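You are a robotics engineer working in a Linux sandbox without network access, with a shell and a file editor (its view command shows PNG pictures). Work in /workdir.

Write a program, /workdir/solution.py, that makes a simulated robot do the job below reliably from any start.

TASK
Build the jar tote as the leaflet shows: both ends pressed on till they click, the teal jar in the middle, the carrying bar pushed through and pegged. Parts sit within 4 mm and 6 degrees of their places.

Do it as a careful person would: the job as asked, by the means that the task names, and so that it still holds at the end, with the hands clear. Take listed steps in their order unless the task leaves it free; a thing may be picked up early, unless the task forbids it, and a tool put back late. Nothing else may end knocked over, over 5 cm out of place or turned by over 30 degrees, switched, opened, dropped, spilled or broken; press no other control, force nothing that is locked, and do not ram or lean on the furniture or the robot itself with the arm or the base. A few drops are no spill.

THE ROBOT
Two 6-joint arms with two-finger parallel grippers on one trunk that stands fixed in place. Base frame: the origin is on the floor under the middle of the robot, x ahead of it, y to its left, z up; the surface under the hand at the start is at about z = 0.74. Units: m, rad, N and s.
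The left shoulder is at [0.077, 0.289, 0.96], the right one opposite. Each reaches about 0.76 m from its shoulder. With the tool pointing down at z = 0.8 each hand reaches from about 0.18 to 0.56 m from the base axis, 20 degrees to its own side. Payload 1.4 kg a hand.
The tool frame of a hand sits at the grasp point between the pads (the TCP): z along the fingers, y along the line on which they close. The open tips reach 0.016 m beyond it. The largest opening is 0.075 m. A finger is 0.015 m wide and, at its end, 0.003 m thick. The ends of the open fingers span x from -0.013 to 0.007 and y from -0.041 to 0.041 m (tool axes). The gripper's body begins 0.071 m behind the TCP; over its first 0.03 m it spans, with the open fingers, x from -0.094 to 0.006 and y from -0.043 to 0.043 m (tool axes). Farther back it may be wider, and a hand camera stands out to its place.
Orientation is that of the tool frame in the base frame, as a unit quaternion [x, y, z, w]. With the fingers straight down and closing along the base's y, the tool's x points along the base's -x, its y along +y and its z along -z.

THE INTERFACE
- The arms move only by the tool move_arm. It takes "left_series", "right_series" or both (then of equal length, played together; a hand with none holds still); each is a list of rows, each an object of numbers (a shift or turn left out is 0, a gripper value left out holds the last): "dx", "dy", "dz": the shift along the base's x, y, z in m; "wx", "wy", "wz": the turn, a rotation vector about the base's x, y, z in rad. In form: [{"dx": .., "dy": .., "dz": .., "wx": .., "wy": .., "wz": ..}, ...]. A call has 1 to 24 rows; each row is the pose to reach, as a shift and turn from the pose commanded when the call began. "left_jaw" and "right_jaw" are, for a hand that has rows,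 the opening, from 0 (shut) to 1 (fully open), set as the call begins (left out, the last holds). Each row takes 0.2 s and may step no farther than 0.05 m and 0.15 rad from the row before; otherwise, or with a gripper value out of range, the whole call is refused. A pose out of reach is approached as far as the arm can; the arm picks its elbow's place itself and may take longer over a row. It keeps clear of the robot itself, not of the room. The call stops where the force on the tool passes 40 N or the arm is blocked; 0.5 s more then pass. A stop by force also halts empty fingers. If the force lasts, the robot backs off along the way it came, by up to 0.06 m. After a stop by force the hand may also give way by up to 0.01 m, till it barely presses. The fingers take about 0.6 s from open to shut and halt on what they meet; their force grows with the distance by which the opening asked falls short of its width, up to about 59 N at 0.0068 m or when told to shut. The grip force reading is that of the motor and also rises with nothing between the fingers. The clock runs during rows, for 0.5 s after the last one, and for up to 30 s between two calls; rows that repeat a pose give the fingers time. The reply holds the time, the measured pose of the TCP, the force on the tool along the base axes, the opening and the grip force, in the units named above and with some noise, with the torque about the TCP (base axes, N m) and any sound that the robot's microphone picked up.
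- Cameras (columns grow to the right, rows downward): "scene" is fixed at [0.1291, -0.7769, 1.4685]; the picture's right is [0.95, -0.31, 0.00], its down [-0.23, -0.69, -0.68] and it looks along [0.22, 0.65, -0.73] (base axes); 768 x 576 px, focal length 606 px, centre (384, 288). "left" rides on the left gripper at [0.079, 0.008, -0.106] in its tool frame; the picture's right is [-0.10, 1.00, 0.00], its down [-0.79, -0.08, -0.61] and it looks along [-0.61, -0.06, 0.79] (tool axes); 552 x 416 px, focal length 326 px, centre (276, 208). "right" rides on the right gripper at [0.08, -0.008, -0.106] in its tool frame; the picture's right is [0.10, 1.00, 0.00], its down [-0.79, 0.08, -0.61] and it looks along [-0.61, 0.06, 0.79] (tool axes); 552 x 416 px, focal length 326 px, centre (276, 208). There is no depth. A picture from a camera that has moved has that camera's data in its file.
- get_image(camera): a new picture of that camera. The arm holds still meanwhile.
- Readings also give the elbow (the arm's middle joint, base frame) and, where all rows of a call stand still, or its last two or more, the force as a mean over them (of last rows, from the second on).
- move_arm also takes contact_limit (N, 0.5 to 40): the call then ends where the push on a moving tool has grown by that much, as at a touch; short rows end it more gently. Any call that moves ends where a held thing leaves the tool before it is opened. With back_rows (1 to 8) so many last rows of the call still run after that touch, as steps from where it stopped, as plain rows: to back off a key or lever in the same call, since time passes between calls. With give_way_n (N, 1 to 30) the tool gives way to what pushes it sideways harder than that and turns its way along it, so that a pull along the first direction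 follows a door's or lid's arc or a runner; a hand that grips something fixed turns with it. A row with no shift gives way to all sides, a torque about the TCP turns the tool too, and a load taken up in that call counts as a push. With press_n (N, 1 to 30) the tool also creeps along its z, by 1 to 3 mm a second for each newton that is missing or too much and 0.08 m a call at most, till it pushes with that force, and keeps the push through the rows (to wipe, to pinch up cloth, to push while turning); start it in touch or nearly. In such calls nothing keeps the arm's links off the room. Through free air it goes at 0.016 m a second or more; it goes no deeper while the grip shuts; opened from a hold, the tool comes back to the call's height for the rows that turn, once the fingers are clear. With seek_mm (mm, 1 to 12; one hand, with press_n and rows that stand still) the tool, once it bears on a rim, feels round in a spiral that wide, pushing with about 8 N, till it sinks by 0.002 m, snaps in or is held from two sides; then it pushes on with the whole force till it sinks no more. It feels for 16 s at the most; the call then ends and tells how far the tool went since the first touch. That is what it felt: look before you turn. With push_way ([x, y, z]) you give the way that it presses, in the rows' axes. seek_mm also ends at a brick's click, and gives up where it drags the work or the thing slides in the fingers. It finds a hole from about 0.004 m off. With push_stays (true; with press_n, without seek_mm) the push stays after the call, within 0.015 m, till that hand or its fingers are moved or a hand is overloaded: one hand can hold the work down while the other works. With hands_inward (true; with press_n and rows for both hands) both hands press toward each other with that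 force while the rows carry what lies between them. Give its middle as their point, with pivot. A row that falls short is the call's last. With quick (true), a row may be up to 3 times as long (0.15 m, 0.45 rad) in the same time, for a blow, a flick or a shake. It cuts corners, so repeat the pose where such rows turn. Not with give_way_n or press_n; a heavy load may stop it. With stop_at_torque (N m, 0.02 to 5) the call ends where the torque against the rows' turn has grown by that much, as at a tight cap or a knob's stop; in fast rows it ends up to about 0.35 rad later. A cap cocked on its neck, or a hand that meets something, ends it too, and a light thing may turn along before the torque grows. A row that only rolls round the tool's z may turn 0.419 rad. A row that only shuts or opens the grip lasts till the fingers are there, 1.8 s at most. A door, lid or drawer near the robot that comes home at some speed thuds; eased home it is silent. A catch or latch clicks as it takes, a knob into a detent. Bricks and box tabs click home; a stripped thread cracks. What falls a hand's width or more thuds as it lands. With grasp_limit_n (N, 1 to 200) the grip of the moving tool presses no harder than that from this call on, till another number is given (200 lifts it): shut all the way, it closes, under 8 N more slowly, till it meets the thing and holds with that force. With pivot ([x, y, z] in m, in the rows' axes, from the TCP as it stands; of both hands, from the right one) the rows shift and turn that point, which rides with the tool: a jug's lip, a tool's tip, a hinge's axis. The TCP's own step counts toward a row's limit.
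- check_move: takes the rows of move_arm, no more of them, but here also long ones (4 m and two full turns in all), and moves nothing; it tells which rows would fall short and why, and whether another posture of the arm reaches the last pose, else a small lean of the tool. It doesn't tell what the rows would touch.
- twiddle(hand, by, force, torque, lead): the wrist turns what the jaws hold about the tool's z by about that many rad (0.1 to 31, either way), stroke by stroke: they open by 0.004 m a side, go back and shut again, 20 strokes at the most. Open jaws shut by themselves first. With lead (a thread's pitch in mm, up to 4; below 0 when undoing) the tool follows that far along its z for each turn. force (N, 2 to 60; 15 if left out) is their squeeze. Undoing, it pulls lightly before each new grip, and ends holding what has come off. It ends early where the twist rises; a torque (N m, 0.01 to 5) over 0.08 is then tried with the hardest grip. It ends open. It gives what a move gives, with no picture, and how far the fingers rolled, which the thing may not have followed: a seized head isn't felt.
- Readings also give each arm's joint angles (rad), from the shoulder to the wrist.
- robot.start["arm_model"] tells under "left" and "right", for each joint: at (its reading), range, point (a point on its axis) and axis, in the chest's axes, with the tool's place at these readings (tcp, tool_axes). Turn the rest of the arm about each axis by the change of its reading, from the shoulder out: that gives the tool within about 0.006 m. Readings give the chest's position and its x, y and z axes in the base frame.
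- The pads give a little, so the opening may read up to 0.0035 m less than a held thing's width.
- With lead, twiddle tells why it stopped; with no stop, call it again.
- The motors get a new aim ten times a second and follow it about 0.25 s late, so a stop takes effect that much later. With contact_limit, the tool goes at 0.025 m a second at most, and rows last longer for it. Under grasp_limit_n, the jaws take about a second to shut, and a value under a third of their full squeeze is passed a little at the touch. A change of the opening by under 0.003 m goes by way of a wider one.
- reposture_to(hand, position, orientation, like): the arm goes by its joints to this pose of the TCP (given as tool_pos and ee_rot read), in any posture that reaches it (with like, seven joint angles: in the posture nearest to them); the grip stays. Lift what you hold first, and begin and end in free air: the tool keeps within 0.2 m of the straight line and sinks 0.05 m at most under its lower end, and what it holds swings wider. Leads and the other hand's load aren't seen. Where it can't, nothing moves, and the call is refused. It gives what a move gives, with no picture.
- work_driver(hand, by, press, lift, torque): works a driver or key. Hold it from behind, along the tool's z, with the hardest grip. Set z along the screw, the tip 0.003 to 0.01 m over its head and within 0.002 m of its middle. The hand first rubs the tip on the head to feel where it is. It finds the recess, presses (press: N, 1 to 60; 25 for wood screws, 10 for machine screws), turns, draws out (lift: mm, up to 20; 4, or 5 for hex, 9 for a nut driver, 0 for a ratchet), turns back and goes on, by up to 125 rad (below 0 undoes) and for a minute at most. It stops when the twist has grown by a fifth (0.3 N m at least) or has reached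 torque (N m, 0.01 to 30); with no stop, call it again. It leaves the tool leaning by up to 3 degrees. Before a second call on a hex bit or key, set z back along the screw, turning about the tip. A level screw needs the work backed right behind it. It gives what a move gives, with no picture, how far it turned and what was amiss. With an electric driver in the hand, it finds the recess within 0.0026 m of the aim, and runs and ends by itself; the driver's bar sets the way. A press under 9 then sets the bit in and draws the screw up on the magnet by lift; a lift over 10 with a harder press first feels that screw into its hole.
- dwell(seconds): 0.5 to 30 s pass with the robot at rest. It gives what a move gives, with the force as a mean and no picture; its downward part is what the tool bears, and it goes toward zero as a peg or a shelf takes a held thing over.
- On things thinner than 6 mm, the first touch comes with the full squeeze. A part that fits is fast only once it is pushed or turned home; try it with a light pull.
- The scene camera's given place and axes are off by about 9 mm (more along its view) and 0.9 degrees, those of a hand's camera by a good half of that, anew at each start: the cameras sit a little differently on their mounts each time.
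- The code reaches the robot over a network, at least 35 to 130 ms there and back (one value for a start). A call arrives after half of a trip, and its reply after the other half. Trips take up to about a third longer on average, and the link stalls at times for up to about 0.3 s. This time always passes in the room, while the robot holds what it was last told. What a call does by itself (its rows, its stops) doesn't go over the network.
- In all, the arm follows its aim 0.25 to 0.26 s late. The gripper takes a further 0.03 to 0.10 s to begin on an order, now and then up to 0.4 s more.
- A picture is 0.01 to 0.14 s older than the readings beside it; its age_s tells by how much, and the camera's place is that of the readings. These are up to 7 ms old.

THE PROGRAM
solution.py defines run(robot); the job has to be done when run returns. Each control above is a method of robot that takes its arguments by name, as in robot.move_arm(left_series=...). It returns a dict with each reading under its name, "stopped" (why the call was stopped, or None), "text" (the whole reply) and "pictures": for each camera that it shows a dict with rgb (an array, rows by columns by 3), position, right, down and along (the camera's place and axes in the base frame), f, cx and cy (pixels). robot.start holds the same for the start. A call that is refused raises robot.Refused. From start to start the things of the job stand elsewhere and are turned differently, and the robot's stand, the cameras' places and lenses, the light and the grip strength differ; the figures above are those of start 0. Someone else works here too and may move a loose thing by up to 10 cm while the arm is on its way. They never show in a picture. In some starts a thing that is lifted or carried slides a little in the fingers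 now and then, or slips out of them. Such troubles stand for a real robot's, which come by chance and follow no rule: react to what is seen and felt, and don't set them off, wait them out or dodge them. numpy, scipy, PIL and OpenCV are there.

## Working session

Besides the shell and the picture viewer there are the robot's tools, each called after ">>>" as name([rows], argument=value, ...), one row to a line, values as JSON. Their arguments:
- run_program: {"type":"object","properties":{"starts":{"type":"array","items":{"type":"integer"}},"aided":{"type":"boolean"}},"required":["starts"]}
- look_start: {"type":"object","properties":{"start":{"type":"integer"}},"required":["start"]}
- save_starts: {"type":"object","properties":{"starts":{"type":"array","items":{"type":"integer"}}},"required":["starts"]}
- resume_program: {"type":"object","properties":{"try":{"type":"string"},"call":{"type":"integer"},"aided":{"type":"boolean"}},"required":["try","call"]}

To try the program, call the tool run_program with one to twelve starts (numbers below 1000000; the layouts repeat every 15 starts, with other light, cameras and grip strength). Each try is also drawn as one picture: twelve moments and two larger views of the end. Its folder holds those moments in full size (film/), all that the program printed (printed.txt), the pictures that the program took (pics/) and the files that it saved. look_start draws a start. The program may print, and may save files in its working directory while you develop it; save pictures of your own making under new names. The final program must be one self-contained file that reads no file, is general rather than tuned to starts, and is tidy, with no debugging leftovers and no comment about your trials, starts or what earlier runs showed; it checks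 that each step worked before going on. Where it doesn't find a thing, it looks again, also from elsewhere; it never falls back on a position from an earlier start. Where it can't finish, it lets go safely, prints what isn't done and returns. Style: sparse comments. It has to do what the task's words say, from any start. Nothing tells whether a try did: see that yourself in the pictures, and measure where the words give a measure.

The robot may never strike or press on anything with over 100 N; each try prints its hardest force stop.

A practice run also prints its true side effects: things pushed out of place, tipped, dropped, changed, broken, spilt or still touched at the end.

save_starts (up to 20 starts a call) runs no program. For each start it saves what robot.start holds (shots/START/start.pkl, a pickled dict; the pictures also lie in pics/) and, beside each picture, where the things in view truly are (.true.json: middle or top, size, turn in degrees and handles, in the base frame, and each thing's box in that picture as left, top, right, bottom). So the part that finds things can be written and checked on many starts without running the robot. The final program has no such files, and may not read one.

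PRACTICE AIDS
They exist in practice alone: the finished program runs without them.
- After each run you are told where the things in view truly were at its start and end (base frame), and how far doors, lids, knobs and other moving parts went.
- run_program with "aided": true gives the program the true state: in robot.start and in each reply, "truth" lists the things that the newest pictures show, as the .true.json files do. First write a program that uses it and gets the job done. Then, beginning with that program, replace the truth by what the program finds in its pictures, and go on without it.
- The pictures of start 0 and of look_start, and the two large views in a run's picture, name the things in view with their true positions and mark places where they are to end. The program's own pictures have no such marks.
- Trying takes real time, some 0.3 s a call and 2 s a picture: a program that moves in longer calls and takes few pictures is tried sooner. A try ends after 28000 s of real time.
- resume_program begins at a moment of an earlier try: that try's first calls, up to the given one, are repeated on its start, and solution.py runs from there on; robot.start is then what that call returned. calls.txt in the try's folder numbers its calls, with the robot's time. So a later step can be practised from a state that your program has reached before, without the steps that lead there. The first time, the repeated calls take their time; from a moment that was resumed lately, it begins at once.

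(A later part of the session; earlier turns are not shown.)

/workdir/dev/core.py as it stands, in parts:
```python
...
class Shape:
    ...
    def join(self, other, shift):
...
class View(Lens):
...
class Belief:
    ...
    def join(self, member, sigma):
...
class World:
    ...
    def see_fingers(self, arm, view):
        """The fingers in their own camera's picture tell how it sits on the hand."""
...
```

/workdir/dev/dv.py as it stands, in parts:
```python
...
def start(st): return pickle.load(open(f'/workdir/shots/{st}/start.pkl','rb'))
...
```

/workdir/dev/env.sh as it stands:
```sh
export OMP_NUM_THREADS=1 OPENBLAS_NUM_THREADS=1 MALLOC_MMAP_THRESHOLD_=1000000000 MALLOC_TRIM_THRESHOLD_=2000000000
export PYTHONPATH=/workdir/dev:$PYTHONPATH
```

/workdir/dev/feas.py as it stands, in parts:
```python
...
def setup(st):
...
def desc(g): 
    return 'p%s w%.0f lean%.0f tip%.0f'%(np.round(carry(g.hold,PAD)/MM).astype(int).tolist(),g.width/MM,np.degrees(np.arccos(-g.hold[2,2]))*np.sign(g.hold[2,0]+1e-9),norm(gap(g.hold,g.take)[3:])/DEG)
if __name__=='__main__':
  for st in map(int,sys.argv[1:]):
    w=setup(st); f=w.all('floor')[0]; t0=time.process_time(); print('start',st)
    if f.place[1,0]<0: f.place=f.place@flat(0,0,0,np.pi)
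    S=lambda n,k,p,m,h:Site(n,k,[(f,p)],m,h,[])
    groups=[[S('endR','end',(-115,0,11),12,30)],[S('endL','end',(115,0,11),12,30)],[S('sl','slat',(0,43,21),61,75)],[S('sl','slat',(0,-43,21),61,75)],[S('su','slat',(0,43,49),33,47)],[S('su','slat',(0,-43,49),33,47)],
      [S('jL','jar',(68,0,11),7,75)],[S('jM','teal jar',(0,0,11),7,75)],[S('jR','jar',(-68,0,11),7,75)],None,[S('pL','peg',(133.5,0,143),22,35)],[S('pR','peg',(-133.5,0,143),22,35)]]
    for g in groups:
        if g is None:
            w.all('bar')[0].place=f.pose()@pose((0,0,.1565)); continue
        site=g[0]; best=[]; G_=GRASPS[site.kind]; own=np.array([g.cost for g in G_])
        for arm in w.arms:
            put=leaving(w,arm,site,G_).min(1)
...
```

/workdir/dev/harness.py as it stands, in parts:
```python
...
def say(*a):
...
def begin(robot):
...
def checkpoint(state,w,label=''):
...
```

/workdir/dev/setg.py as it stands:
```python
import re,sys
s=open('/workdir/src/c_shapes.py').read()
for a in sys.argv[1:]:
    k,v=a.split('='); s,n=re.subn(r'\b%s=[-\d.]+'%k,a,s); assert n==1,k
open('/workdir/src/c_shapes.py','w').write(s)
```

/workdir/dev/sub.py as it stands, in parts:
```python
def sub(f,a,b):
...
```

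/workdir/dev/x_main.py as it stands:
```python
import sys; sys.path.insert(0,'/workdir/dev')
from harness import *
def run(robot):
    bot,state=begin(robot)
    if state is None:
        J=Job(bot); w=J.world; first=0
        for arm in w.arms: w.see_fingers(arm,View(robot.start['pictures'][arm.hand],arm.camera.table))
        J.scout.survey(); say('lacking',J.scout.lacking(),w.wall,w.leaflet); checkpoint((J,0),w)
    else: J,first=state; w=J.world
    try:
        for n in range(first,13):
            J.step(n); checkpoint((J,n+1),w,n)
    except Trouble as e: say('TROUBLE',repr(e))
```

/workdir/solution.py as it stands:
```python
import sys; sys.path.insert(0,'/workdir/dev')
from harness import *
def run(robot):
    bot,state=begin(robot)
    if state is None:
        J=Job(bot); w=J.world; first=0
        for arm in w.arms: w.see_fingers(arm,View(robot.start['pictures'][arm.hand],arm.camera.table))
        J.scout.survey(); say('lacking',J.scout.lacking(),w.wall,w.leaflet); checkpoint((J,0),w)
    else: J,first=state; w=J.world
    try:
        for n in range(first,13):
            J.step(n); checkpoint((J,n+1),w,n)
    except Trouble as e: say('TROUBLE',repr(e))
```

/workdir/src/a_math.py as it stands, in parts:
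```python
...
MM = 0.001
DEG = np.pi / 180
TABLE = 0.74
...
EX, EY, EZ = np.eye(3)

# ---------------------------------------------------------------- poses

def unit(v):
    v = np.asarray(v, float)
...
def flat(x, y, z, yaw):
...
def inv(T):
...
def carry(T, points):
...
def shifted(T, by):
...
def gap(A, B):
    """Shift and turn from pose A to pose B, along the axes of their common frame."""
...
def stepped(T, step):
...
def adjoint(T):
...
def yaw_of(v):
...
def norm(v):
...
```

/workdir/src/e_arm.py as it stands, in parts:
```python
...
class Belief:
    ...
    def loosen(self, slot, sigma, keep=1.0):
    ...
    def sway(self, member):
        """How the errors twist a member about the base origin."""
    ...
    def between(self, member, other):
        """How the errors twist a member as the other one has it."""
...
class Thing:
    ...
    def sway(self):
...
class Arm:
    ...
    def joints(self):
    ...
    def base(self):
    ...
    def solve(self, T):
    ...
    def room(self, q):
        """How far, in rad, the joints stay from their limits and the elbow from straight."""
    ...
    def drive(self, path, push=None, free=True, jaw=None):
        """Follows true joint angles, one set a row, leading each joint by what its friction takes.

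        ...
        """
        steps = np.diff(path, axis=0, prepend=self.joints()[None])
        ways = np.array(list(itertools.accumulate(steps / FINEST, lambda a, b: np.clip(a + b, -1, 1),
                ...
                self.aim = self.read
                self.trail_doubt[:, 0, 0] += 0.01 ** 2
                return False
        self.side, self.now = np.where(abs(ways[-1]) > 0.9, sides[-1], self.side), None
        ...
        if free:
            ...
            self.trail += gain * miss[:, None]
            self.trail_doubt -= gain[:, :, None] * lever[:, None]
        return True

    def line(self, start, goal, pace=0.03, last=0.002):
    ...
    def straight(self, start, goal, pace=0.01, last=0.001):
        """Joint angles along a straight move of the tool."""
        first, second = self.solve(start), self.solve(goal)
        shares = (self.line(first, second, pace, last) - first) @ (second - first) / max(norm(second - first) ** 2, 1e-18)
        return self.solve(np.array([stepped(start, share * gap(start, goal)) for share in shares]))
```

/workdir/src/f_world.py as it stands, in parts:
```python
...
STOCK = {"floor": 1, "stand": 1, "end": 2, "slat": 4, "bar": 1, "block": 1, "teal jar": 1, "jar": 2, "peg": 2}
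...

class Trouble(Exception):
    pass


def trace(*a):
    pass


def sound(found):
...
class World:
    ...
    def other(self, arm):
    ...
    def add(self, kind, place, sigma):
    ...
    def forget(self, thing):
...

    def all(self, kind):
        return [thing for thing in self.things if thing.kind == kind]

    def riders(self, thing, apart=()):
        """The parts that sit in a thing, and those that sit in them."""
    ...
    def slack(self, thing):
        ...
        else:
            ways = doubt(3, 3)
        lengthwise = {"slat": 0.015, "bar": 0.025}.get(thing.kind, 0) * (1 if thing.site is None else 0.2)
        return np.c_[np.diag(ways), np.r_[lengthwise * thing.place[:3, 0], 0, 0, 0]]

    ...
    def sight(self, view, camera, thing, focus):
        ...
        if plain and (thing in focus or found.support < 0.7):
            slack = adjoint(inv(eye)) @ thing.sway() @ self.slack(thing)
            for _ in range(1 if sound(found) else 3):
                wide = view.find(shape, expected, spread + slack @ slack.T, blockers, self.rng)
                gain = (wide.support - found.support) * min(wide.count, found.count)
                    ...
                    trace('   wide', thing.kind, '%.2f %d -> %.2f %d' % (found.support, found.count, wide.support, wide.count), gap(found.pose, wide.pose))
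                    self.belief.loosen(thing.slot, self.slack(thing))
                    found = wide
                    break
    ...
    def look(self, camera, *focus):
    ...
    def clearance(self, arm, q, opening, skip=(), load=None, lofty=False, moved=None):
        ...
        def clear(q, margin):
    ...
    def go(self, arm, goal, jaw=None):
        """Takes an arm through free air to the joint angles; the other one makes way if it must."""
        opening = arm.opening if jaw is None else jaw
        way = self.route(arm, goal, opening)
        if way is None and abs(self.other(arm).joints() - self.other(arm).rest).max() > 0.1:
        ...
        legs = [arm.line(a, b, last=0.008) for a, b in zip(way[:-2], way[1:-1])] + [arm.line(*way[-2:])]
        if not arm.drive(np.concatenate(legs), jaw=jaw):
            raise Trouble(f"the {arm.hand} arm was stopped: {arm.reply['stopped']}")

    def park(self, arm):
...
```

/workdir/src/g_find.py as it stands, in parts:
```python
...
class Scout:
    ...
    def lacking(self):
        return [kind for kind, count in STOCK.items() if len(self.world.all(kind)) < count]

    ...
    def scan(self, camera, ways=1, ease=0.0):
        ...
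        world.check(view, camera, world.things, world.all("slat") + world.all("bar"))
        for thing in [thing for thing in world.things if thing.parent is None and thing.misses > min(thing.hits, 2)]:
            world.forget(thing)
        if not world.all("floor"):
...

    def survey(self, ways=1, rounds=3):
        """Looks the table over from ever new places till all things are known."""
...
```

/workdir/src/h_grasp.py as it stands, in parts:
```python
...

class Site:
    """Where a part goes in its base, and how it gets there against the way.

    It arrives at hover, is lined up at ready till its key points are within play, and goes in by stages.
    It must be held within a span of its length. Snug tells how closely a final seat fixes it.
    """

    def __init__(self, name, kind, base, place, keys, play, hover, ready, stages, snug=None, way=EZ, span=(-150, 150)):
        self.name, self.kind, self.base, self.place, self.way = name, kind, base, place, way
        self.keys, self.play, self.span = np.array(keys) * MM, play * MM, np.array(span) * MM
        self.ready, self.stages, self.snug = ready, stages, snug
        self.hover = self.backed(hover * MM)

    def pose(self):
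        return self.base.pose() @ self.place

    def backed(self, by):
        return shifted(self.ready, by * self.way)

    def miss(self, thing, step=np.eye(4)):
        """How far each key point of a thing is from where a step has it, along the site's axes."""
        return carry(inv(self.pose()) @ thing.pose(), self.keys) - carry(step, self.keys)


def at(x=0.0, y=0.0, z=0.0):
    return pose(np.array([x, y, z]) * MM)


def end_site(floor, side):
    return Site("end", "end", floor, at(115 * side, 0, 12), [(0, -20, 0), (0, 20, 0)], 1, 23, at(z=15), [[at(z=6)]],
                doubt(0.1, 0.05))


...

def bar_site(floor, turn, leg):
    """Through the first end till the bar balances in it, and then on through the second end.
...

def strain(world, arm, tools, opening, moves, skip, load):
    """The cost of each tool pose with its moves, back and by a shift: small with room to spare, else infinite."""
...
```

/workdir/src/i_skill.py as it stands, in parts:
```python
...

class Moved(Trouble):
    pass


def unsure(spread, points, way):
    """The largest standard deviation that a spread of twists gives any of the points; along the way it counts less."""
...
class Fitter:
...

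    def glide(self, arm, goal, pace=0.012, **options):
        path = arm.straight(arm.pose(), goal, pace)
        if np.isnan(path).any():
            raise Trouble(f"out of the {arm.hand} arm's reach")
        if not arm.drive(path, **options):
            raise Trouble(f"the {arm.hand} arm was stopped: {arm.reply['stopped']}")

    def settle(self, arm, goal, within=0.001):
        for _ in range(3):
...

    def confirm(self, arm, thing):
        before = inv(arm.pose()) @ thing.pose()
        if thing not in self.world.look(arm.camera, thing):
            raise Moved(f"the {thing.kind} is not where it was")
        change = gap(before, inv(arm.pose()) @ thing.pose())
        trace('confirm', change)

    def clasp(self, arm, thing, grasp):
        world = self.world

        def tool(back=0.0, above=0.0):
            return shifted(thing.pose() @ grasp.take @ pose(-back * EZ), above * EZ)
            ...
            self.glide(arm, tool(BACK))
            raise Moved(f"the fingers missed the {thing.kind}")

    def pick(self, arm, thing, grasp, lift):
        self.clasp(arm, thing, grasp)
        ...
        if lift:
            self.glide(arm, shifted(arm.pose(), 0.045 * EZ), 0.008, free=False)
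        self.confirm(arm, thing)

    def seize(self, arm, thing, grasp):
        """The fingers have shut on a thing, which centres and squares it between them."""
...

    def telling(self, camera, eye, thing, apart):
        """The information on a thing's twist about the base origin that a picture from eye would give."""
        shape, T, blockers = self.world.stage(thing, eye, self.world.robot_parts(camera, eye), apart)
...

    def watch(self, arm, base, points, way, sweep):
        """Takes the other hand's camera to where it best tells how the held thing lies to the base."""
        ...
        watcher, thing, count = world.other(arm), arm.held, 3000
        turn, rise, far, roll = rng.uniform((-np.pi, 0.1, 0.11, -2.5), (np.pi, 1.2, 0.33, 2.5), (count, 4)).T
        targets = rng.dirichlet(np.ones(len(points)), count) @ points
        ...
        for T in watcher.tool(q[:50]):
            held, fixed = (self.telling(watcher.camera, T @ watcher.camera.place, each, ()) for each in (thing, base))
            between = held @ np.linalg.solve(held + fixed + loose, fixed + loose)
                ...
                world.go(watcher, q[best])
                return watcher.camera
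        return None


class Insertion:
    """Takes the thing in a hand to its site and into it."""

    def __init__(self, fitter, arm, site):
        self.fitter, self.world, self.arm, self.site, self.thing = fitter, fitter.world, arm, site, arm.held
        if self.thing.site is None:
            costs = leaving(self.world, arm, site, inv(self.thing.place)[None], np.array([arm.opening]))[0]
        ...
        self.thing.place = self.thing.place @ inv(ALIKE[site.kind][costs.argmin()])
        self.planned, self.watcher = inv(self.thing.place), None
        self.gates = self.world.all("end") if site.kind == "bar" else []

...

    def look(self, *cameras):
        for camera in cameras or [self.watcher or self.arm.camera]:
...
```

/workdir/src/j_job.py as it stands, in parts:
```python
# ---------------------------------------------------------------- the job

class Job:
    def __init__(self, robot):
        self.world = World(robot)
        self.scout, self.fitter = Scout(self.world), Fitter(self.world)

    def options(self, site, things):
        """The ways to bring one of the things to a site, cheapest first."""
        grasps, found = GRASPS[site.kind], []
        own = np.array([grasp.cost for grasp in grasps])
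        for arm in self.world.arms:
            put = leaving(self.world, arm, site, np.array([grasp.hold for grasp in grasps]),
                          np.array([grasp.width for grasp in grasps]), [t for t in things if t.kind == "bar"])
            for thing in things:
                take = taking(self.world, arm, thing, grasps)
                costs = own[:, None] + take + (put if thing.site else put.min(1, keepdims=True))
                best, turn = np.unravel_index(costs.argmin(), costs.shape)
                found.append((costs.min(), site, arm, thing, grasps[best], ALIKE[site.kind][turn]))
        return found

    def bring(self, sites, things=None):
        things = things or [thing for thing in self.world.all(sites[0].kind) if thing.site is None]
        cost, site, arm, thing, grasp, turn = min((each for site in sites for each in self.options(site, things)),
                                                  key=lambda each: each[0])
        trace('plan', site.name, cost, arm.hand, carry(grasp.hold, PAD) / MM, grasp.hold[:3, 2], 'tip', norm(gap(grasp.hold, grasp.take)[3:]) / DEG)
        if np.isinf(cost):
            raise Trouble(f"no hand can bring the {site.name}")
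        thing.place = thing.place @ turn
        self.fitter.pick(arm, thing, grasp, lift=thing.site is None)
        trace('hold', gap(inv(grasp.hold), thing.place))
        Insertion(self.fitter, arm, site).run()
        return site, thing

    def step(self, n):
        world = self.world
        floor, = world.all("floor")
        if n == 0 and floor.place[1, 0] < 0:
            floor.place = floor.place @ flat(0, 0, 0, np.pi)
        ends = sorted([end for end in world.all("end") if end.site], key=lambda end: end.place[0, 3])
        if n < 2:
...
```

View /workdir/dev/m1.png

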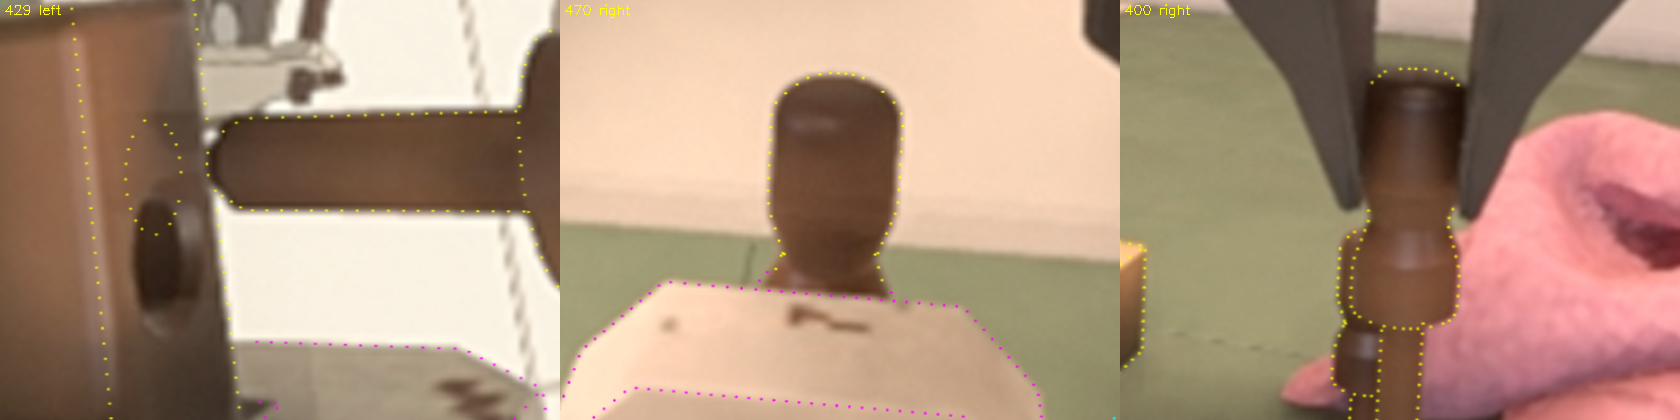

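```bash
cd /workdir/dev; . ./env.sh; python setg.py g_r=3.0 g_z2=29.5 g_w=5.25 g_c=1.8 g_cz=2.2 g_t=1.3 g_tz=1.5 b_x=133.1; cat > /tmp/e.py <<'E'
from sub import *
# ---- sites
between('h_grasp.py','class Site:','def at(','''class Site:
    """Where a part goes in its base, and how it gets there against the way.

    It arrives at hover, is lined up at ready till its key points are within play, and goes in by stages.
    It must be held within a span of its length. Snug tells how closely its seat, the goal in the floor, fixes it.
    """

    def __init__(self, name, kind, base, place, keys, play, hover, ready, stages, snug, way=EZ, span=(-150, 150)):
        self.name, self.kind, self.base, self.place, self.goal, self.way = name, kind, base, place, place, way
        self.keys, self.play, self.span = np.array(keys) * MM, play * MM, np.array(span) * MM
        self.ready, self.stages, self.snug = ready, stages, snug
        self.hover = self.backed(hover * MM)

    def pose(self):
        return self.base.pose() @ self.place

    def backed(self, by):
        return shifted(self.ready, by * self.way)

    def miss(self, thing, step):
        """How far each key point of a thing is from where a step has it, along the site's axes."""
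        return carry(inv(self.pose()) @ thing.pose(), self.keys) - carry(step, self.keys)

    def offset(self, thing):
        """The shift of a seated part's middle from its goal, and its turn."""
        middle = pose(thing.shape.middle)
        offsets = [gap(self.goal @ middle, thing.place @ turn @ middle) for turn in ALIKE[self.kind]]
        offset = min(offsets, key=lambda each: norm(each[3:]))
        return offset * (1, 1, 1, 1, 1, self.kind not in ROUND)


''')
between('h_grasp.py','def bar_site(','def strain(','''def circling(first, last, radii, count):
    """Steps from one point to another that wind round the way between them, and end on it."""
    across = np.linalg.svd(np.subtract([last], first))[2][1:]
    turns = 1.1 * np.arange(count)
    rings = np.linspace(*radii, count)[:, None] * np.c_[np.cos(turns), np.sin(turns)] @ across
    return [at(*point) for point in np.linspace(first, last, count) + rings] + [at(*last)]


def bar_site(floor, turn, leg):
    """Through the first end till the bar balances in it, on through the second end, and to the middle if need be.

    The second end rocks back at a touch, and drops over the tip when the circling bar finds its hole.
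    """
    place, tip, snug = flat(0, 0, 0.1581, turn), [(147, 0, 0)], doubt((30, 0.6, 0.7), (0.7, 0.15, 0.25))
    if leg == 0:
        return Site("bar's first end", "bar", floor, place @ at(-115), tip, 0.6, 22, at(-159),
                    [[at(-148)], [at(-85)], [at()]], doubt((30, 0.6, 0.7), (0.7, 9, 9)), -EX, (-80, -20))
    if leg == 1:
        stages = [circling((-34, 0, 0), (-33, 0, 0), (0.5, 2.2), 14), circling((-12, 0, 0), (0, 0, 0), (1.2, 1), 14)]
        return Site("bar", "bar", floor, place, tip, 1, 71, at(-44), stages, snug, -EX, (50, 95))
    return Site("bar", "bar", floor, place, tip, 2, 9, at(-2), [[at()]], snug, -EX, (-70, 70))


def peg_site(bar, side):
    stages = [circling((0, 0, 20), (0, 0, 14), (1.2, 1.2), 12), [at(z=0.5)]]
    site = Site("peg", "peg", bar, at(133.1 * side * np.sign(bar.place[0, 0]), 0, -14), [(0, 0, 0)], 0.8, 19,
                at(z=25), stages, doubt((30, 0.8, 0.5), (2, 2, 90)))
    site.goal = at(133.1 * side, 0, 143.3)
    return site


''')
# ---- world
sub('f_world.py','''class Trouble(Exception):
    pass


def trace''','''def trace''')
sub('a_math.py','''

# ---------------------------------------------------------------- poses''','''

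class Trouble(Exception):
    """A step did not work out; the job goes on from what can be seen."""


# ---------------------------------------------------------------- poses''')
sub('e_arm.py','''        steps = np.diff(path, axis=0''','''        if np.isnan(path).any():
            raise Trouble(f"out of the {self.hand} arm's reach")
        steps = np.diff(path, axis=0''')
sub('e_arm.py','''                self.trail_doubt[:, 0, 0] += 0.01 ** 2
                return False''','''                self.trail_doubt[:, 0, 0] += 0.01 ** 2
                raise Trouble(f"the {self.hand} arm was stopped: {self.reply['stopped']}")''')
sub('e_arm.py','''            self.trail_doubt -= gain[:, :, None] * lever[:, None]
        return True
''','''            self.trail_doubt -= gain[:, :, None] * lever[:, None]
''')
sub('e_arm.py','''        first, second = self.solve(start), self.solve(goal)
''','''        first, second = self.solve(start), self.solve(goal)
        if np.isnan([first, second]).any():
            raise Trouble(f"out of the {self.hand} arm's reach")
''')
sub('f_world.py','''        if not arm.drive(np.concatenate(legs), jaw=jaw):
            raise Trouble(f"the {arm.hand} arm was stopped: {arm.reply['stopped']}")
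''','''        arm.drive(np.concatenate(legs), jaw=jaw)
''')
sub('f_world.py','''        opening = arm.opening if jaw is None else jaw
        way =''','''        if arm.room(goal) < 0:
            raise Trouble(f"out of the {arm.hand} arm's reach")
        opening = arm.opening if jaw is None else jaw
        way =''')
sub('f_world.py','''        else:
            ways = doubt(3, 3)
        lengthwise = {"slat": 0.015, "bar": 0.025}.get(thing.kind, 0) * (1 if thing.site is None else 0.2)''','''        elif thing.site is not None and thing.site.name == "bar":
            ways = doubt(0.5, 0.2)
        else:
            ways = doubt(3, 3)
        lengthwise = {"slat": 0.015, "bar": 0.025}.get(thing.kind, 0) * (1 if thing.site is None else 0.25)''')
sub('f_world.py','''            slack = adjoint(inv(eye)) @ thing.sway() @ self.slack(thing)
            for _ in range(1 if sound(found) else 3):
''','''            for scale in (1,) if sound(found) else (1, 1, 2, 3) if thing.parent in self.arms else (1, 1, 1):
                slack = scale * adjoint(inv(eye)) @ thing.sway() @ self.slack(thing)
''')
sub('f_world.py','self.belief.loosen(thing.slot, self.slack(thing))\n','self.belief.loosen(thing.slot, scale * self.slack(thing))\n')
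sub('f_world.py','''    def all(self, kind):''','''    def seat(self, thing, site):
        """A seat holds a part more exactly than pictures show it, except in the ways that it leaves free."""
        usual = doubt(1.5, 1.5)
        share = site.snug ** 2 / (site.snug ** 2 + usual ** 2)
        middle = pose(thing.shape.middle)
        thing.site, thing.place = site, stepped(site.goal @ middle, share * site.offset(thing)) @ inv(middle)
        self.belief.loosen(thing.slot, usual * np.sqrt(share), keep=0)

    def all(self, kind):''')
# ---- scout
between('g_find.py','    def survey(self',None,'''    def viewpoints(self, first, stray):
        """Takes the free hands' cameras over the table, and yields one at each stop."""
        world = self.world
        for arm in (first, world.other(first)):
            turns = (0.6, -0.25) if arm.hand == "right" else (-0.7, 0.0)
            for turn, gazes in zip(turns, (GAZES[[1, 2, 0]], GAZES) if arm.held is None else ()):
                world.park(world.other(arm))
                for gaze in gazes:
                    aside = world.rng.uniform(-stray, stray, 6) * (0.25, 0.05, 0, 0, 0.15, 0.5)
                    world.go(arm, np.r_[turn, gaze, 0, 0] + aside, jaw=0.02)
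                    yield arm.camera
                if turn > 0.5:
                    yield world.scene

    def survey(self):
        for camera in self.viewpoints(self.world.arms[1], 0):
            self.scan(camera)
        self.bounds()

    def search(self, first, rounds):
        """Looks from ever new places till each thing is known and has been seen a second time."""
        for again in range(rounds):
            for camera in self.viewpoints(first, 1):
                self.scan(camera, 2, 0.04 * again)
                if not self.lacking() and all(thing.hits for thing in self.world.things):
                    return
''')
sub('g_find.py','''        return [kind for kind, count in STOCK.items() if len(self.world.all(kind)) < count]''','''        return [kind for kind, count in STOCK.items() if len(self.world.all(kind)) < count]''')
sub('g_find.py','''        for thing in [thing for thing in world.things if thing.parent is None and thing.misses > min(thing.hits, 2)]:
            world.forget(thing)''','''        for thing in [thing for thing in world.things if thing.parent is None and thing.misses > min(thing.hits, 2)]:
            world.lose(thing)''')
sub('f_world.py','''    def seat(self''','''    def lose(self, thing):
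        """A thing is not where it was. One that carries others is kept, but may be anywhere near."""
        if self.riders(thing):
            self.belief.loosen(thing.slot, doubt((40, 40, 0.15), (0.05, 0.05, 12)), keep=0)
            thing.hits = thing.misses = 0
        else:
            self.forget(thing)

    def seat(self''')
# ---- skills
sub('i_skill.py','''class Moved(Trouble):
    pass


''','')
between('i_skill.py','    def glide(self','    def settle(self, arm','''    def glide(self, arm, goal, pace=0.012, **options):
        arm.drive(arm.straight(arm.pose(), goal, pace), **options)

''')
between('i_skill.py','    def confirm(self','    def clasp','''    def confirm(self, arm, thing):
        before = inv(arm.pose()) @ thing.pose()
        if thing not in self.world.look(arm.camera, thing):
            thing.misses += 2
            raise Trouble(f"the {thing.kind} is not where it was")
        change = gap(before, inv(arm.pose()) @ thing.pose())
        trace('confirm', change)
        if norm(carry(before, thing.shape.middle) - carry(inv(arm.pose()), thing.middle())) > 0.01:
            raise Trouble(f"the {thing.kind} has shifted")

''')
sub('i_skill.py','raise Moved(f"the fingers missed','raise Trouble(f"the fingers missed')
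sub('i_skill.py','''            self.glide(arm, shifted(arm.pose(), 0.045 * EZ), 0.008, free=False)
        self.confirm(arm, thing)
''','''            self.glide(arm, shifted(arm.pose(), 0.045 * EZ), 0.008, free=False)
        self.world.look(arm.camera, thing)
''')
between('i_skill.py','    def telling(','    def telling(self, camera, eye, thing, apart):'[:0]+'        """The information','''    def set_down(self, arm):
        """Lays the thing in a hand on a free spot of the table."""
        world, thing, count = self.world, arm.held, 1500
        rests, rng = RESTS[thing.kind][::-1 if thing.kind in HOLDERS else 1], world.rng
        ways = rng.integers(len(rests), size=count)
        spots = rng.uniform((0.24, -0.42, TABLE + 0.003, -np.pi), (0.56, 0.38, TABLE + 0.003, np.pi), (count, 4))
        places = np.array([flat(*spot) @ rests[way] for spot, way in zip(spots, ways)])
        tools = places @ rng.choice(ALIKE[thing.kind], count) @ inv(thing.place)
        moves = np.array([(0, 0, 0, 0), (0, 0, 0, ABOVE)])
        costs = strain(world, arm, tools, arm.opening + 0.016, moves, [], None) + 6 * ways + 10 * abs(spots[:, 1])
        for best in np.argsort(costs)[:np.isfinite(costs).sum()]:
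            q = arm.solve(shifted(tools[best], 0.015 * EZ))
            if world.clearance(arm, q[None], arm.opening, load=thing, moved={world.other(arm): world.other(arm).rest}) > 0.017:
                world.park(world.other(arm))
                world.go(arm, arm.solve(shifted(tools[best], ABOVE * EZ)))
                self.glide(arm, tools[best], 0.006, free=False)
                return self.release(arm, None)
        raise Trouble(f"no free spot for the {thing.kind}")

    def telling(self, camera, eye, thing, apart):
''')
between('i_skill.py','    def watch(self','        turn, rise, far','''    def watch(self, watcher, thing, base, points, way, sweep):
        """Takes a free hand's camera to where it best tells how a thing lies to a base, clear of the other's sweep."""
        world, rng = self.world, self.world.rng
        arm, count = world.other(watcher), 3000
''')
sub('i_skill.py','T @ watcher.camera.place, each, ()) for each','T @ watcher.camera.place, each, [thing]) for each')
sub('i_skill.py','''                return watcher.camera
        return None
''','''                return watcher.camera
        return None

    def examine(self, watcher, part, *others):
        """Looks at a part of the tote, and at others that show, from where it is best seen."""
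        floor, = self.world.all("floor")
        points = carry(part.pose(), part.shape.probes[:2])
        self.watch(watcher, part, floor, points, 0 * EZ, [self.world.other(watcher).joints()])
        return part in self.world.look(watcher.camera, part, floor, *others)
''')
between('i_skill.py','    def look(self, *cameras)',None,'''    def look(self, camera=None):
        camera = camera or self.watcher or self.arm.camera
        self.seen.update(self.world.look(camera, self.thing, self.site.base, *self.gates))

    def run(self):
        arm, site, glide = self.arm, self.site, self.fitter.glide
        if self.thing.site is None:
            self.world.go(arm, arm.solve(self.tool(site.hover)))
        self.look(arm.camera)
        self.tell('hover', site.hover)
        self.check()
        glide(arm, self.tool(site.backed(0.009)), free=self.thing.site is None)
        for attempt in range(6):
            self.look()
            self.post_watcher(attempt)
            self.tell('high', site.backed(0.009))
            self.line_up()
            if self.enter():
                return self.let_go()
            glide(arm, self.tool(site.backed(0.009)), 0.004, free=False)
            self.unsettle()
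            self.look(arm.camera)
        raise Trouble(f"the {site.name} does not go in")

    def check(self):
        for thing in (self.thing, self.site.base):
            if thing.misses > 1:
                raise Trouble(f"the {thing.kind} is not where it was")

    def post_watcher(self, failures):
        """While it is unsure how the thing lies to its site, the other hand looks from new sides."""
        site, last = self.site, self.site.stages[-1][-1]
        for views in range(3):
            unseen = any(thing.misses or thing not in self.seen for thing in (self.thing, site.base))
            if unseen or self.doubt() > 0.85 * site.play * (1 + views / 5) or (failures % 2 and not views):
                sweep = self.arm.solve(np.array([self.tool(site.hover), self.tool(last), shifted(self.tool(last), ABOVE * EZ)]))
                self.watcher = self.fitter.watch(self.world.other(self.arm), self.thing, site.base, carry(site.pose() @ site.ready, site.keys),
                                                 site.pose()[:3, :3] @ site.way, sweep) or self.watcher
                self.look()
                self.tell('view', site.backed(0.009))
        self.check()

    def line_up(self):
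        arm, site, free = self.arm, self.site, self.thing.site is None
        for stroke in range(6):
            if stroke:
                self.fitter.glide(arm, self.tool(site.backed(0.005)), 0.004, free=free)
            self.fitter.glide(arm, self.tool(site.ready), 0.003, free=free)
            self.tell('near', site.ready)
            if self.aside() < site.play * (1 + stroke / 4) or not free:
                self.look()
                self.tell('seen', site.ready)
                if self.aside() < site.play * (1 + stroke / 4) or not free:
                    return

    def enter(self):
        """Feeds the thing in, stage by stage; False if it is held up on the way."""
        arm, last = self.arm, self.site.ready
        arm.heard = ""
        for stage in self.site.stages:
            steps, last = [last] + stage, stage[-1]
            path = [arm.straight(self.tool(a), self.tool(b), max(0.002, norm(gap(a, b)[:3]) / 10)) for a, b in zip(steps, stage)]
            arm.drive(np.concatenate(path), free=False)
            self.tell('in', last)
            if self.site.kind == "end":
                return self.press()
            self.unsettle(gap(steps[0], last)[:3])
            self.look()
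            self.tell('seen', last)
            if self.lag(last) > 0.0042 or self.rocked() > 0.0045 or self.site.base.misses or self.thing.misses:
                return False
        return True

    def press(self):
        goal = self.tool(np.eye(4))
        point, last = carry(goal, PAD), 0
        for force in (4, 8, 12, 16):
            pushes = np.outer(np.linspace(last, force, 4)[1:], np.r_[-EZ, np.cross(point, -EZ)])
            self.arm.drive(np.repeat(self.arm.solve(goal)[None], 3, 0), pushes, free=False)
            self.tell('press %d' % force, np.eye(4))
            last = force
            if "snap" in self.arm.heard:
                return True
        return False

    def unsettle(self, stroke=np.zeros(3)):
        """A touch may have shifted the floor, mostly along the stroke, and the bar that lies loose in it."""
        along = self.site.pose()[:3, :3] @ stroke * (1, 1, 0)
        along = np.r_[unit(along) * min(0.4 * norm(along), 0.004), 0, 0, 0]
        self.world.belief.loosen(self.floor.slot, np.c_[np.diag(doubt((1, 1, 0), (0, 0, 0.4))), along])
        for end in self.gates:
            self.world.belief.loosen(end.slot, self.world.slack(end) / 4)
        if self.site.base is not self.floor:
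            self.world.belief.loosen(self.site.base.slot, doubt((1.5, 0.4, 0.2), (0.5, 0.05, 0.1)))

    def let_go(self):
        """Leaves the part in its seat, and sees that it stays there."""
        world, arm, thing = self.world, self.arm, self.thing
        self.fitter.glide(arm, arm.pose(), free=False)
        self.fitter.release(arm, self.floor)
        world.seat(thing, self.site)
        self.unsettle()
        self.seen.clear()
        for camera in filter(None, (arm.camera, self.watcher)):
            self.look(camera)
        for watcher in (arm, world.other(arm)):
            if thing.misses or thing not in self.seen:
                self.seen.add(self.fitter.examine(watcher, thing, *self.gates) and thing)
        trace('left', self.site.offset(thing), thing.misses, thing in self.seen)
''')
sub('i_skill.py','''        self.planned, self.watcher = inv(self.thing.place), None
''','''        self.planned, self.watcher, self.seen = inv(self.thing.place), None, set()
        self.floor, = self.world.all("floor")
''')
open('/workdir/src/j_job.py','w').write('''# ---------------------------------------------------------------- the job

def sits_well(part, shift=3.2 * MM):
    offset = part.site.offset(part)
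    return norm(offset[:3]) < shift and norm(offset[3:]) < 4.5 * DEG


class Job:
    def __init__(self, robot):
        self.world = World(robot)
        self.scout, self.fitter = Scout(self.world), Fitter(self.world)
        self.latest, self.setbacks = None, 0

    def open_sites(self):
        """What the leaflet still asks for, in its order; of the sites in one entry any may come first."""
        world = self.world
        floor, = world.all("floor")
        left = np.sign(floor.place[1, 0])
        steps = [[end_site(floor, side)] for side in (-left, left)]
        steps += [[slat_site(floor, side, level) for side in (-1, 1)] for level in (0, 1)]
        steps += [[jar_site(floor, side)] for side in (left, 0, -left)]
        bar, = world.all("bar") or [None]
        if bar is None or bar.site is None:
            return self.unfilled(steps) + [[bar_site(floor, turn, 0) for turn in (0, np.pi)]]
        pegs = [peg for peg in world.all("peg") if peg.site]
        if bar.site.name != "bar":
            return self.unfilled(steps) + [[bar_site(floor, yaw_of(bar.site.place[:3, 0]), 1)]]
        if len(pegs) < 2 and bar.parent is floor and not sits_well(bar, 2.5 * MM):
            return self.unfilled(steps) + [[bar_site(floor, np.pi * any(peg.place[0, 3] > 0 for peg in pegs), 2)]]
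        return self.unfilled(steps + [[peg_site(bar, side)] for side in (left, -left)])

    def unfilled(self, steps):
        goals = np.array([part.site.goal[:3, 3] for part in self.world.things if part.site and part.parent not in self.world.arms]
                         + [np.ones(3)])
        steps = [[site for site in step if norm(goals - site.goal[:3, 3]).min() > MM] for step in steps]
        return [step for step in steps if step]

    def options(self, site, things):
        """The cheapest way for each hand to bring each of the things to a site; setbacks vary the choice."""
        world, grasps, found = self.world, GRASPS[site.kind], []
        own = np.array([grasp.cost for grasp in grasps]) + world.rng.uniform(0, self.setbacks, len(grasps))
        for arm in world.arms:
            put = leaving(world, arm, site, np.array([grasp.hold for grasp in grasps]),
                          np.array([grasp.width for grasp in grasps]), [thing for thing in things if thing.site])
            for thing in things:
                if thing.site:
                    thing.place = thing.place @ site.nearest(thing)
                    costs = (own + taking(world, arm, thing, grasps)[:, 0] + put[:, 0])[:, None] if thing.kind not in ROUND else None
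                take = taking(world, arm, thing, grasps)
                costs = own[:, None] + take + (put if thing.site else put.min(1, keepdims=True))
                best, turn = np.unravel_index(costs.argmin(), costs.shape)
                found.append((costs.min(), site, arm, thing, grasps[best], ALIKE[site.kind][turn]))
        return found
''')
E
python /tmp/e.py
```

```text
(no output)
```

```bash
cd /workdir/dev; . ./env.sh; cat > /tmp/e.py <<'E'
from sub import *
sub('h_grasp.py','''        offsets = [gap(self.goal @ middle, thing.place @ turn @ middle) for turn in ALIKE[self.kind]]
        offset = min(offsets, key=lambda each: norm(each[3:]))
''','''        offset = gap(self.goal @ middle, thing.place @ straightening(self.kind, inv(self.goal) @ thing.place) @ middle)
''')
sub('h_grasp.py','''class Site:''','''def straightening(kind, T):
    """Of the turns that leave a thing as it was, the one that best undoes the turn of the pose T."""
    return ALIKE[kind][np.einsum("ab,nba->n", T[:3, :3], ALIKE[kind][:, :3, :3]).argmax()]


class Site:''')
between('i_skill.py','''        if self.thing.site is None:
            costs = leaving''','        self.planned, self.watcher, self.seen','''        if self.thing.site is None:
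            costs = leaving(self.world, arm, site, inv(self.thing.place)[None], np.array([arm.opening]))[0]
            if np.isinf(costs.min()):
                raise Trouble(f"the {self.thing.kind} lies badly in the hand")
            turn = inv(ALIKE[site.kind][costs.argmin()])
        else:
            turn = straightening(site.kind, inv(site.pose()) @ self.thing.pose())
        self.thing.place = self.thing.place @ turn
''')
between('i_skill.py','    def line_up(self)','    def enter','''    def line_up(self):
        arm, site = self.arm, self.site
        for stroke in range(6):
            if stroke:
                self.fitter.glide(arm, self.tool(site.backed(0.005)), 0.004)
            self.fitter.glide(arm, self.tool(site.ready), 0.003)
            self.tell('near', site.ready)
            if self.aside() < site.play * (1 + stroke / 4):
                self.look()
                self.tell('seen', site.ready)
                if self.aside() < site.play * (1 + stroke / 4):
                    return

''')
sub('i_skill.py','''glide(arm, self.tool(site.backed(0.009)), free=self.thing.site is None)''','''glide(arm, self.tool(site.backed(0.009)))''')
between('i_skill.py','    def pick(self','    def seize','''    def pick(self, arm, thing, grasp):
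        lift = 0.045 if thing.parent is None else 0.07
        self.clasp(arm, thing, grasp)
        self.seize(arm, thing, grasp)
        if thing.site is None:
            self.glide(arm, shifted(arm.pose(), lift * EZ), 0.008, free=False)
        self.world.look(arm.camera, thing)

''')
sub('i_skill.py','''        trace('left', self.site.offset(thing), thing.misses, thing in self.seen)
''','''        trace('left', self.site.offset(thing), thing.misses, thing in self.seen)
        if thing.misses > 1:
            world.forget(thing)
            raise Trouble(f"the {thing.kind} did not stay in its place")
        if thing.kind != "bar" and not self.site.holds(thing):
            thing.site = None
            raise Trouble(f"the {thing.kind} does not sit well")
''')
sub('h_grasp.py','''        return offset * (1, 1, 1, 1, 1, self.kind not in ROUND)
''','''        return offset * (1, 1, 1, 1, 1, self.kind not in ROUND)

    def holds(self, thing, within=3.5 * MM):
        offset = self.offset(thing)
        return norm(offset[:3]) < within and norm(offset[3:]) < 5 * DEG
''')
sub('h_grasp.py','''                at(z=25), stages, doubt((30, 0.8, 0.5), (2, 2, 90)))
    site.goal = at(133.1 * side, 0, 143.3)''','''                at(z=25), stages, doubt((30, 0.8, 0.5), (2, 2, 90)))
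    site.goal = at(133.1 * side, 0, 143.5)''')
open('/workdir/src/j_job.py','w').write('''# ---------------------------------------------------------------- the job

class Job:
    def __init__(self, robot):
        self.world = World(robot)
        self.scout, self.fitter = Scout(self.world), Fitter(self.world)
        self.setbacks = self.tries_held = 0

    def steps(self):
        """The leaflet's steps from where the bar has got to; of the sites in one step any may come first."""
        world = self.world
        floor, = world.all("floor")
        left = np.sign(floor.place[1, 0])
        steps = [[end_site(floor, side)] for side in (-left, left)]
        steps += [[slat_site(floor, side, level) for side in (-1, 1)] for level in (0, 1)]
        steps += [[jar_site(floor, side)] for side in (left, 0, -left)]
        bar, = [bar for bar in world.all("bar") if bar.site] or [None]
        pegs = [peg for peg in world.all("peg") if peg.site]
        if bar is None:
            return steps + [[bar_site(floor, turn, 0) for turn in (0, np.pi)]]
        if bar.site.name != "bar":
            return steps + [[bar_site(floor, yaw_of(bar.site.place[:3, 0]), 1)]]
        if bar.parent is not floor or not bar.site.holds(bar, (3.5 if pegs[1:] else 2.5) * MM):
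            return steps + [[bar_site(floor, np.pi * any(peg.place[0, 3] > 0 for peg in pegs), 2)]]
        return steps + [[peg_site(bar, side)] for side in (left, -left)]

    def open_steps(self):
        goals = np.array([part.site.goal[:3, 3] for part in self.world.things if part.site and part.kind != "bar"] + [EZ])
        steps = [[site for site in step if norm(goals - site.goal[:3, 3]).min() > MM] for step in self.steps()]
        return [step for step in steps if step]

    def options(self, site, things):
        """The cheapest way for each hand to bring each of the things to a site; setbacks vary the choice."""
        world, grasps, found = self.world, GRASPS[site.kind], []
        own = np.array([grasp.cost for grasp in grasps]) + world.rng.uniform(0, self.setbacks, len(grasps))
        for arm in world.arms:
            put = leaving(world, arm, site, np.array([grasp.hold for grasp in grasps]),
                          np.array([grasp.width for grasp in grasps]), [thing for thing in things if thing.parent])
            for thing in things:
                if thing.site:
                    thing.place = thing.place @ straightening(site.kind, inv(site.pose()) @ thing.pose())
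                costs = own[:, None] + taking(world, arm, thing, grasps) + (put if thing.site else put.min(1, keepdims=True))
                best, turn = np.unravel_index(costs.argmin(), costs.shape)
                found.append((costs.min(), site, arm, thing, grasps[best], ALIKE[site.kind][turn]))
        return found

    def fetch(self, sites):
        """Takes a part for one of the sites in hand, first of all one that lies loose in the tote."""
        kind = sites[0].kind
        things = [thing for thing in self.world.all(kind) if thing.site is None or kind == "bar"]
        if not things:
            self.scout.search(self.world.arms[1], 3)
            raise Trouble(f"no {kind} was in sight")
        things = [thing for thing in things if thing.parent] or things
        cost, site, arm, thing, grasp, turn = min((each for site in sites for each in self.options(site, things)),
                                                  key=lambda each: each[0])
        trace('plan', site.name, cost, arm.hand, carry(grasp.hold, PAD) / MM, grasp.hold[:3, 2], 'tip', norm(gap(grasp.hold, grasp.take)[3:]) / DEG)
        if np.isinf(cost):
            raise Trouble(f"no hand can bring the {kind}")
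        thing.place = thing.place @ turn
        self.tries_held = 0
        self.fitter.pick(arm, thing, grasp)
        trace('hold', gap(inv(grasp.hold), thing.place))
        return arm, site

    def fill(self, sites):
        arm, = [arm for arm in self.world.arms if arm.held] or [None]
        if arm is None:
            arm, site = self.fetch(sites)
        elif arm.held.site is None and (self.tries_held > 1 or arm.held.kind != sites[0].kind):
            return self.fitter.set_down(arm)
        else:
            site = min(sites, key=lambda site: leaving(self.world, arm, site, inv(arm.held.place)[None],
                                                       np.array([arm.opening]), [arm.held]).min())
        self.tries_held += 1
        Insertion(self.fitter, arm, site).run()
        self.setbacks = 0

    def take_stock(self):
        """Looks for what has left a hand or its place."""
        world = self.world
        lost = [thing for thing in world.things if thing.parent is None and thing.misses > 1]
        for arm in world.arms:
            if arm.held and arm.opening < 0.004:
                lost.append(arm.held)
                arm.held = None
        for thing in lost:
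            side = thing.middle()[1] < 0
            trace('lost', thing.kind, thing.middle())
            world.lose(thing)
        if lost or not world.all("floor"):
            self.scout.search(world.arms[int(side) if lost else 1], 2)
        if not world.all("floor"):
            raise Trouble("the floor is not in sight")

    def inspect(self):
        """Looks the finished tote over from both sides."""
        world = self.world
        for arm in world.arms:
            world.park(world.other(arm))
            self.fitter.examine(arm, *world.all("bar"), *world.all("end"), *world.all("peg"))
        trace('final', *[part.site.offset(part) for part in world.things if part.site])

    def advance(self):
        """Does the next thing that is to be done; True once nothing is left."""
        self.take_stock()
        steps = self.open_steps()
        if steps:
            self.fill(steps[0])
            return False
        self.inspect()
        return not self.open_steps()

    def prepare(self):
        for arm in self.world.arms:
            self.world.see_fingers(arm, View(self.world.robot.start["pictures"][arm.hand], arm.camera.table))
        self.scout.survey()
        if self.scout.lacking():
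            self.scout.search(self.world.arms[1], 2)

    def withdraw(self, arm):
        if arm.held and arm.held.site:
            insertion = Insertion(self.fitter, arm, arm.held.site)
            self.fitter.glide(arm, insertion.tool(np.eye(4)), 0.005, free=False)
            insertion.let_go()
        elif arm.held:
            self.fitter.set_down(arm)
        self.world.park(arm)

    def undone(self):
        if not self.world.all("floor"):
            return ["floor"]
        names = [site.name for step in self.open_steps() for site in step[:2 if step[0].kind == "slat" else 1]]
        names += ["peg"] * 2 * any("bar" in name for name in names)
        return names + [part.site.name for part in self.world.things
                        if part.site and part.kind != "bar" and not part.site.holds(part, 4 * MM)]
''')
open('/workdir/dev/x_main.py','w').write('''import sys; sys.path.insert(0,'/workdir/dev')
from harness import *
import resource,traceback
def run(robot):
    bot,J=begin(robot)
    if J is None:
        J=Job(bot); J.prepare(); w=J.world; say('lacking',J.scout.lacking(),w.wall,w.leaflet); checkpoint(J,w)
    w=J.world; troubles=0
    for n in range(30):
        try:
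            if J.advance(): break
        except Trouble as e:
            say('TROUBLE',e); J.setbacks+=1; troubles+=1
            if troubles>=LIMIT: break
        except Exception: say('CRASH',traceback.format_exc()); break
        checkpoint(J,w,n)
    for arm in w.arms:
        try: J.withdraw(arm)
        except Trouble as e: say('TROUBLE',e)
    say('UNDONE',J.undone(),'troubles',troubles,'MB',resource.getrusage(0).ru_maxrss//1000)
LIMIT=5
''')
E
python /tmp/e.py; python build.py; cat > feas.py.new <<'E'
E
rm feas.py.new; python - <<'E'
s=open('/workdir/dev/feas.py').read()
i=s.index("if __name__")
s=s[:i]+'''if __name__=='__main__':
  for st in map(int,sys.argv[1:]):
    w=setup(st); J=Job.__new__(Job); J.world=w; J.setbacks=0; t0=time.process_time(); out=[]; f=w.all('floor')[0]
    while True:
        steps=J.open_steps()
        if not steps: break
        k=steps[0][0].kind; things=[t for t in w.all(k) if t.site is None or k=='bar']
        c,site,arm,th,g,turn=min((e for s in steps[0] for e in J.options(s,things)),key=lambda e:e[0])
        out.append('%s %.1f %s'%(k[:3],c,arm.hand[0])+(' '+desc(g) if c>4 or k=='bar' else ''))
        th.site=site; th.parent=f; th.place=site.goal.copy()
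    print(st,'yaw %.0f'%np.degrees(yaw_of(f.place[:3,0])),f.place[:2,3].round(2),' | '.join(out),'cpu %.0f'%(time.process_time()-t0),flush=True)
'''
open('/workdir/dev/feas.py','w').write(s)
E
(python feas.py 0 1 2 3 4 5 6 7 > /tmp/a.txt 2>&1 &) ; python feas.py 8 9 10 11 12 13 14 2>&1 | tail -20; sleep 15; cat /tmp/a.txt
```

```text
2118 lines
8 yaw -88 [ 0.43 -0.08] end 0.8 r | end 0.4 l | sla 0.5 l | sla 0.7 r | sla 1.4 l | sla 2.9 r | jar 1.7 r | tea 0.0 r | jar 0.4 r | bar 1.7 r p[45, 0, 2] w16 lean0 tip0 | bar 1.7 l p[-90, -3, 0] w16 lean90 tip0 | peg 1.8 l | peg 1.7 r cpu 12
9 yaw -125 [ 0.43 -0.08] end 0.7 l | end 0.6 l | sla 0.5 l | sla 1.8 r | sla 1.1 l | sla 5.1 r p[-30, 0, 14] w12 lean-40 tip15 | jar 1.7 r | tea 0.0 r | jar 0.4 r | bar inf l p[-120, 0, 2] w16 lean-45 tip0 | bar 0.5 r p[-75, 0, 2] w16 lean-15 tip0 | peg 1.8 r | peg 1.8 r cpu 11
10 yaw -90 [ 0.42 -0.08] end 0.8 l | end 0.1 l | sla 0.5 l | sla 0.5 r | sla 2.1 r | sla 2.9 r | jar 1.7 r | tea 0.0 r | jar 0.4 r | bar 2.3 r p[30, 0, 2] w16 lean-15 tip0 | bar 2.0 l p[-90, -3, 0] w16 lean90 tip0 | peg 1.6 r | peg 1.6 r cpu 12
11 yaw -97 [0.4  0.03] end 0.6 l | end 0.4 l | sla 0.5 r | sla 0.7 l | sla 2.0 l | sla 2.5 r | jar 1.7 r | tea 0.0 r | jar 0.4 r | bar 3.4 r p[-60, 0, 2] w16 lean0 tip0 | bar 0.8 l p[-75, 0, 2] w16 lean-15 tip0 | peg 2.0 l | peg 1.9 r cpu 12
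12 yaw -113 [0.32 0.03] end 0.1 l | end 0.0 l | sla 0.5 l | sla 0.5 l | sla 1.1 l | sla 3.0 l | jar 1.7 r | tea 0.0 r | jar 0.4 r | bar 3.9 l p[45, 0, 2] w16 lean-30 tip0 | bar 0.5 r p[-75, 0, 2] w16 lean-15 tip0 | peg 1.8 r | peg 1.7 r cpu 10
13 yaw -96 [ 0.42 -0.05] end 1.0 r | end 0.4 l | sla 0.5 l | sla 0.8 r | sla 1.0 l | sla 2.8 l | jar 1.7 r | tea 0.0 r | jar 0.4 r | bar 1.5 r p[30, 0, 2] w16 lean0 tip0 | bar 1.3 l p[-75, 0, 2] w16 lean-30 tip0 | peg 1.8 l | peg 1.6 r cpu 11
14 yaw -91 [ 0.42 -0.08] end 1.7 l | end 0.6 l | sla 0.5 r | sla 0.6 r | sla 1.3 l | sla 4.4 l p[0, 0, 14] w12 lean-30 tip0 | jar 1.7 r | tea 0.0 r | jar 0.4 r | bar 1.7 r p[45, 0, 2] w16 lean0 tip0 | bar 1.8 l p[-90, -3, 0] w16 lean90 tip0 | peg 1.4 r | peg 1.6 r cpu 12
0 yaw -91 [ 0.38 -0.03] end 1.0 l | end 0.4 l | sla 0.5 l | sla 0.5 r | sla 1.0 l | sla 1.0 r | jar 1.7 r | tea 0.0 r | jar 0.4 r | bar 1.4 r p[30, 0, 2] w16 lean0 tip0 | bar 0.8 l p[-75, 0, 2] w16 lean-30 tip0 | peg 1.6 r | peg 1.6 r cpu 16
1 yaw -82 [ 0.44 -0.08] end 1.2 l | end 0.1 l | sla 0.5 r | sla 1.7 r | sla 1.5 l | sla 3.5 r | jar 1.7 r | tea 0.0 r | jar 2.7 r | bar 2.6 r p[60, 0, 2] w16 lean0 tip0 | bar 1.3 r p[-90, 0, 2] w16 lean15 tip0 | peg 1.8 l | peg 2.1 r cpu 11
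2 yaw -97 [ 0.41 -0.07] end 0.7 l | end 0.1 l | sla 0.5 r | sla 0.9 l | sla 2.0 r | sla 3.0 r | jar 1.7 r | tea 0.0 r | jar 0.4 r | bar 1.4 r p[30, 0, 2] w16 lean0 tip0 | bar 2.0 l p[-75, 0, 2] w16 lean-30 tip0 | peg 1.6 r | peg 1.6 r cpu 11
3 yaw -87 [ 0.45 -0.07] end 1.2 r | end 0.6 l | sla 0.5 r | sla 1.6 r | sla 1.4 l | sla 3.3 r | jar 1.7 r | tea 0.0 r | jar 0.5 r | bar 4.5 r p[-60, 0, 2] w16 lean-15 tip0 | bar 1.6 l p[-90, -3, 0] w16 lean90 tip0 | peg 2.0 r | peg 2.0 r cpu 10
4 yaw 52 [0.38 0.01] end 0.4 l | end 0.4 l | sla 0.5 l | sla 0.5 l | sla 2.9 l | sla 3.0 r | jar 1.7 r | tea 0.0 r | jar 0.4 r | bar 3.4 r p[-60, 0, 2] w16 lean0 tip0 | bar 2.2 r p[75, 0, 2] w16 lean-30 tip0 | peg 1.9 r | peg 1.8 r cpu 11
5 yaw 85 [0.44 0.  ] end 0.7 l | end 0.4 l | sla 0.5 l | sla 1.0 l | sla 2.3 r | sla 3.1 l | jar 1.7 r | tea 0.1 r | jar 0.4 r | bar 2.0 r p[30, 0, 2] w16 lean0 tip0 | bar 0.9 l p[-75, 0, 2] w16 lean-30 tip0 | peg 1.8 l | peg 1.6 r cpu 12
6 yaw 92 [ 0.41 -0.04] end 1.3 l | end 0.6 l | sla 0.5 r | sla 0.5 r | sla 1.0 l | sla 2.7 r | jar 1.7 r | tea 0.0 r | jar 0.4 r | bar 1.4 r p[30, 0, 2] w16 lean0 tip0 | bar 0.8 l p[-75, 0, 2] w16 lean-30 tip0 | peg 1.8 l | peg 1.7 r cpu 10
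7 yaw -89 [0.37 0.01] end 0.2 l | end 0.0 l | sla 0.5 r | sla 0.5 l | sla 1.5 l | sla 3.0 r | jar 1.7 r | tea 0.0 r | jar 0.4 r | bar 1.8 r p[45, 0, 2] w16 lean0 tip0 | bar 0.5 l p[-75, 0, 2] w16 lean-15 tip0 | peg 1.8 l | peg 1.6 r cpu 11
```

```bash
cd /workdir/dev; cp x_main.py ../solution.py; df -h /workdir | tail -1; du -sh ../runs
```

```text
/dev/vda        252G  3.1G   79G   4% /
1.2G	../runs
```

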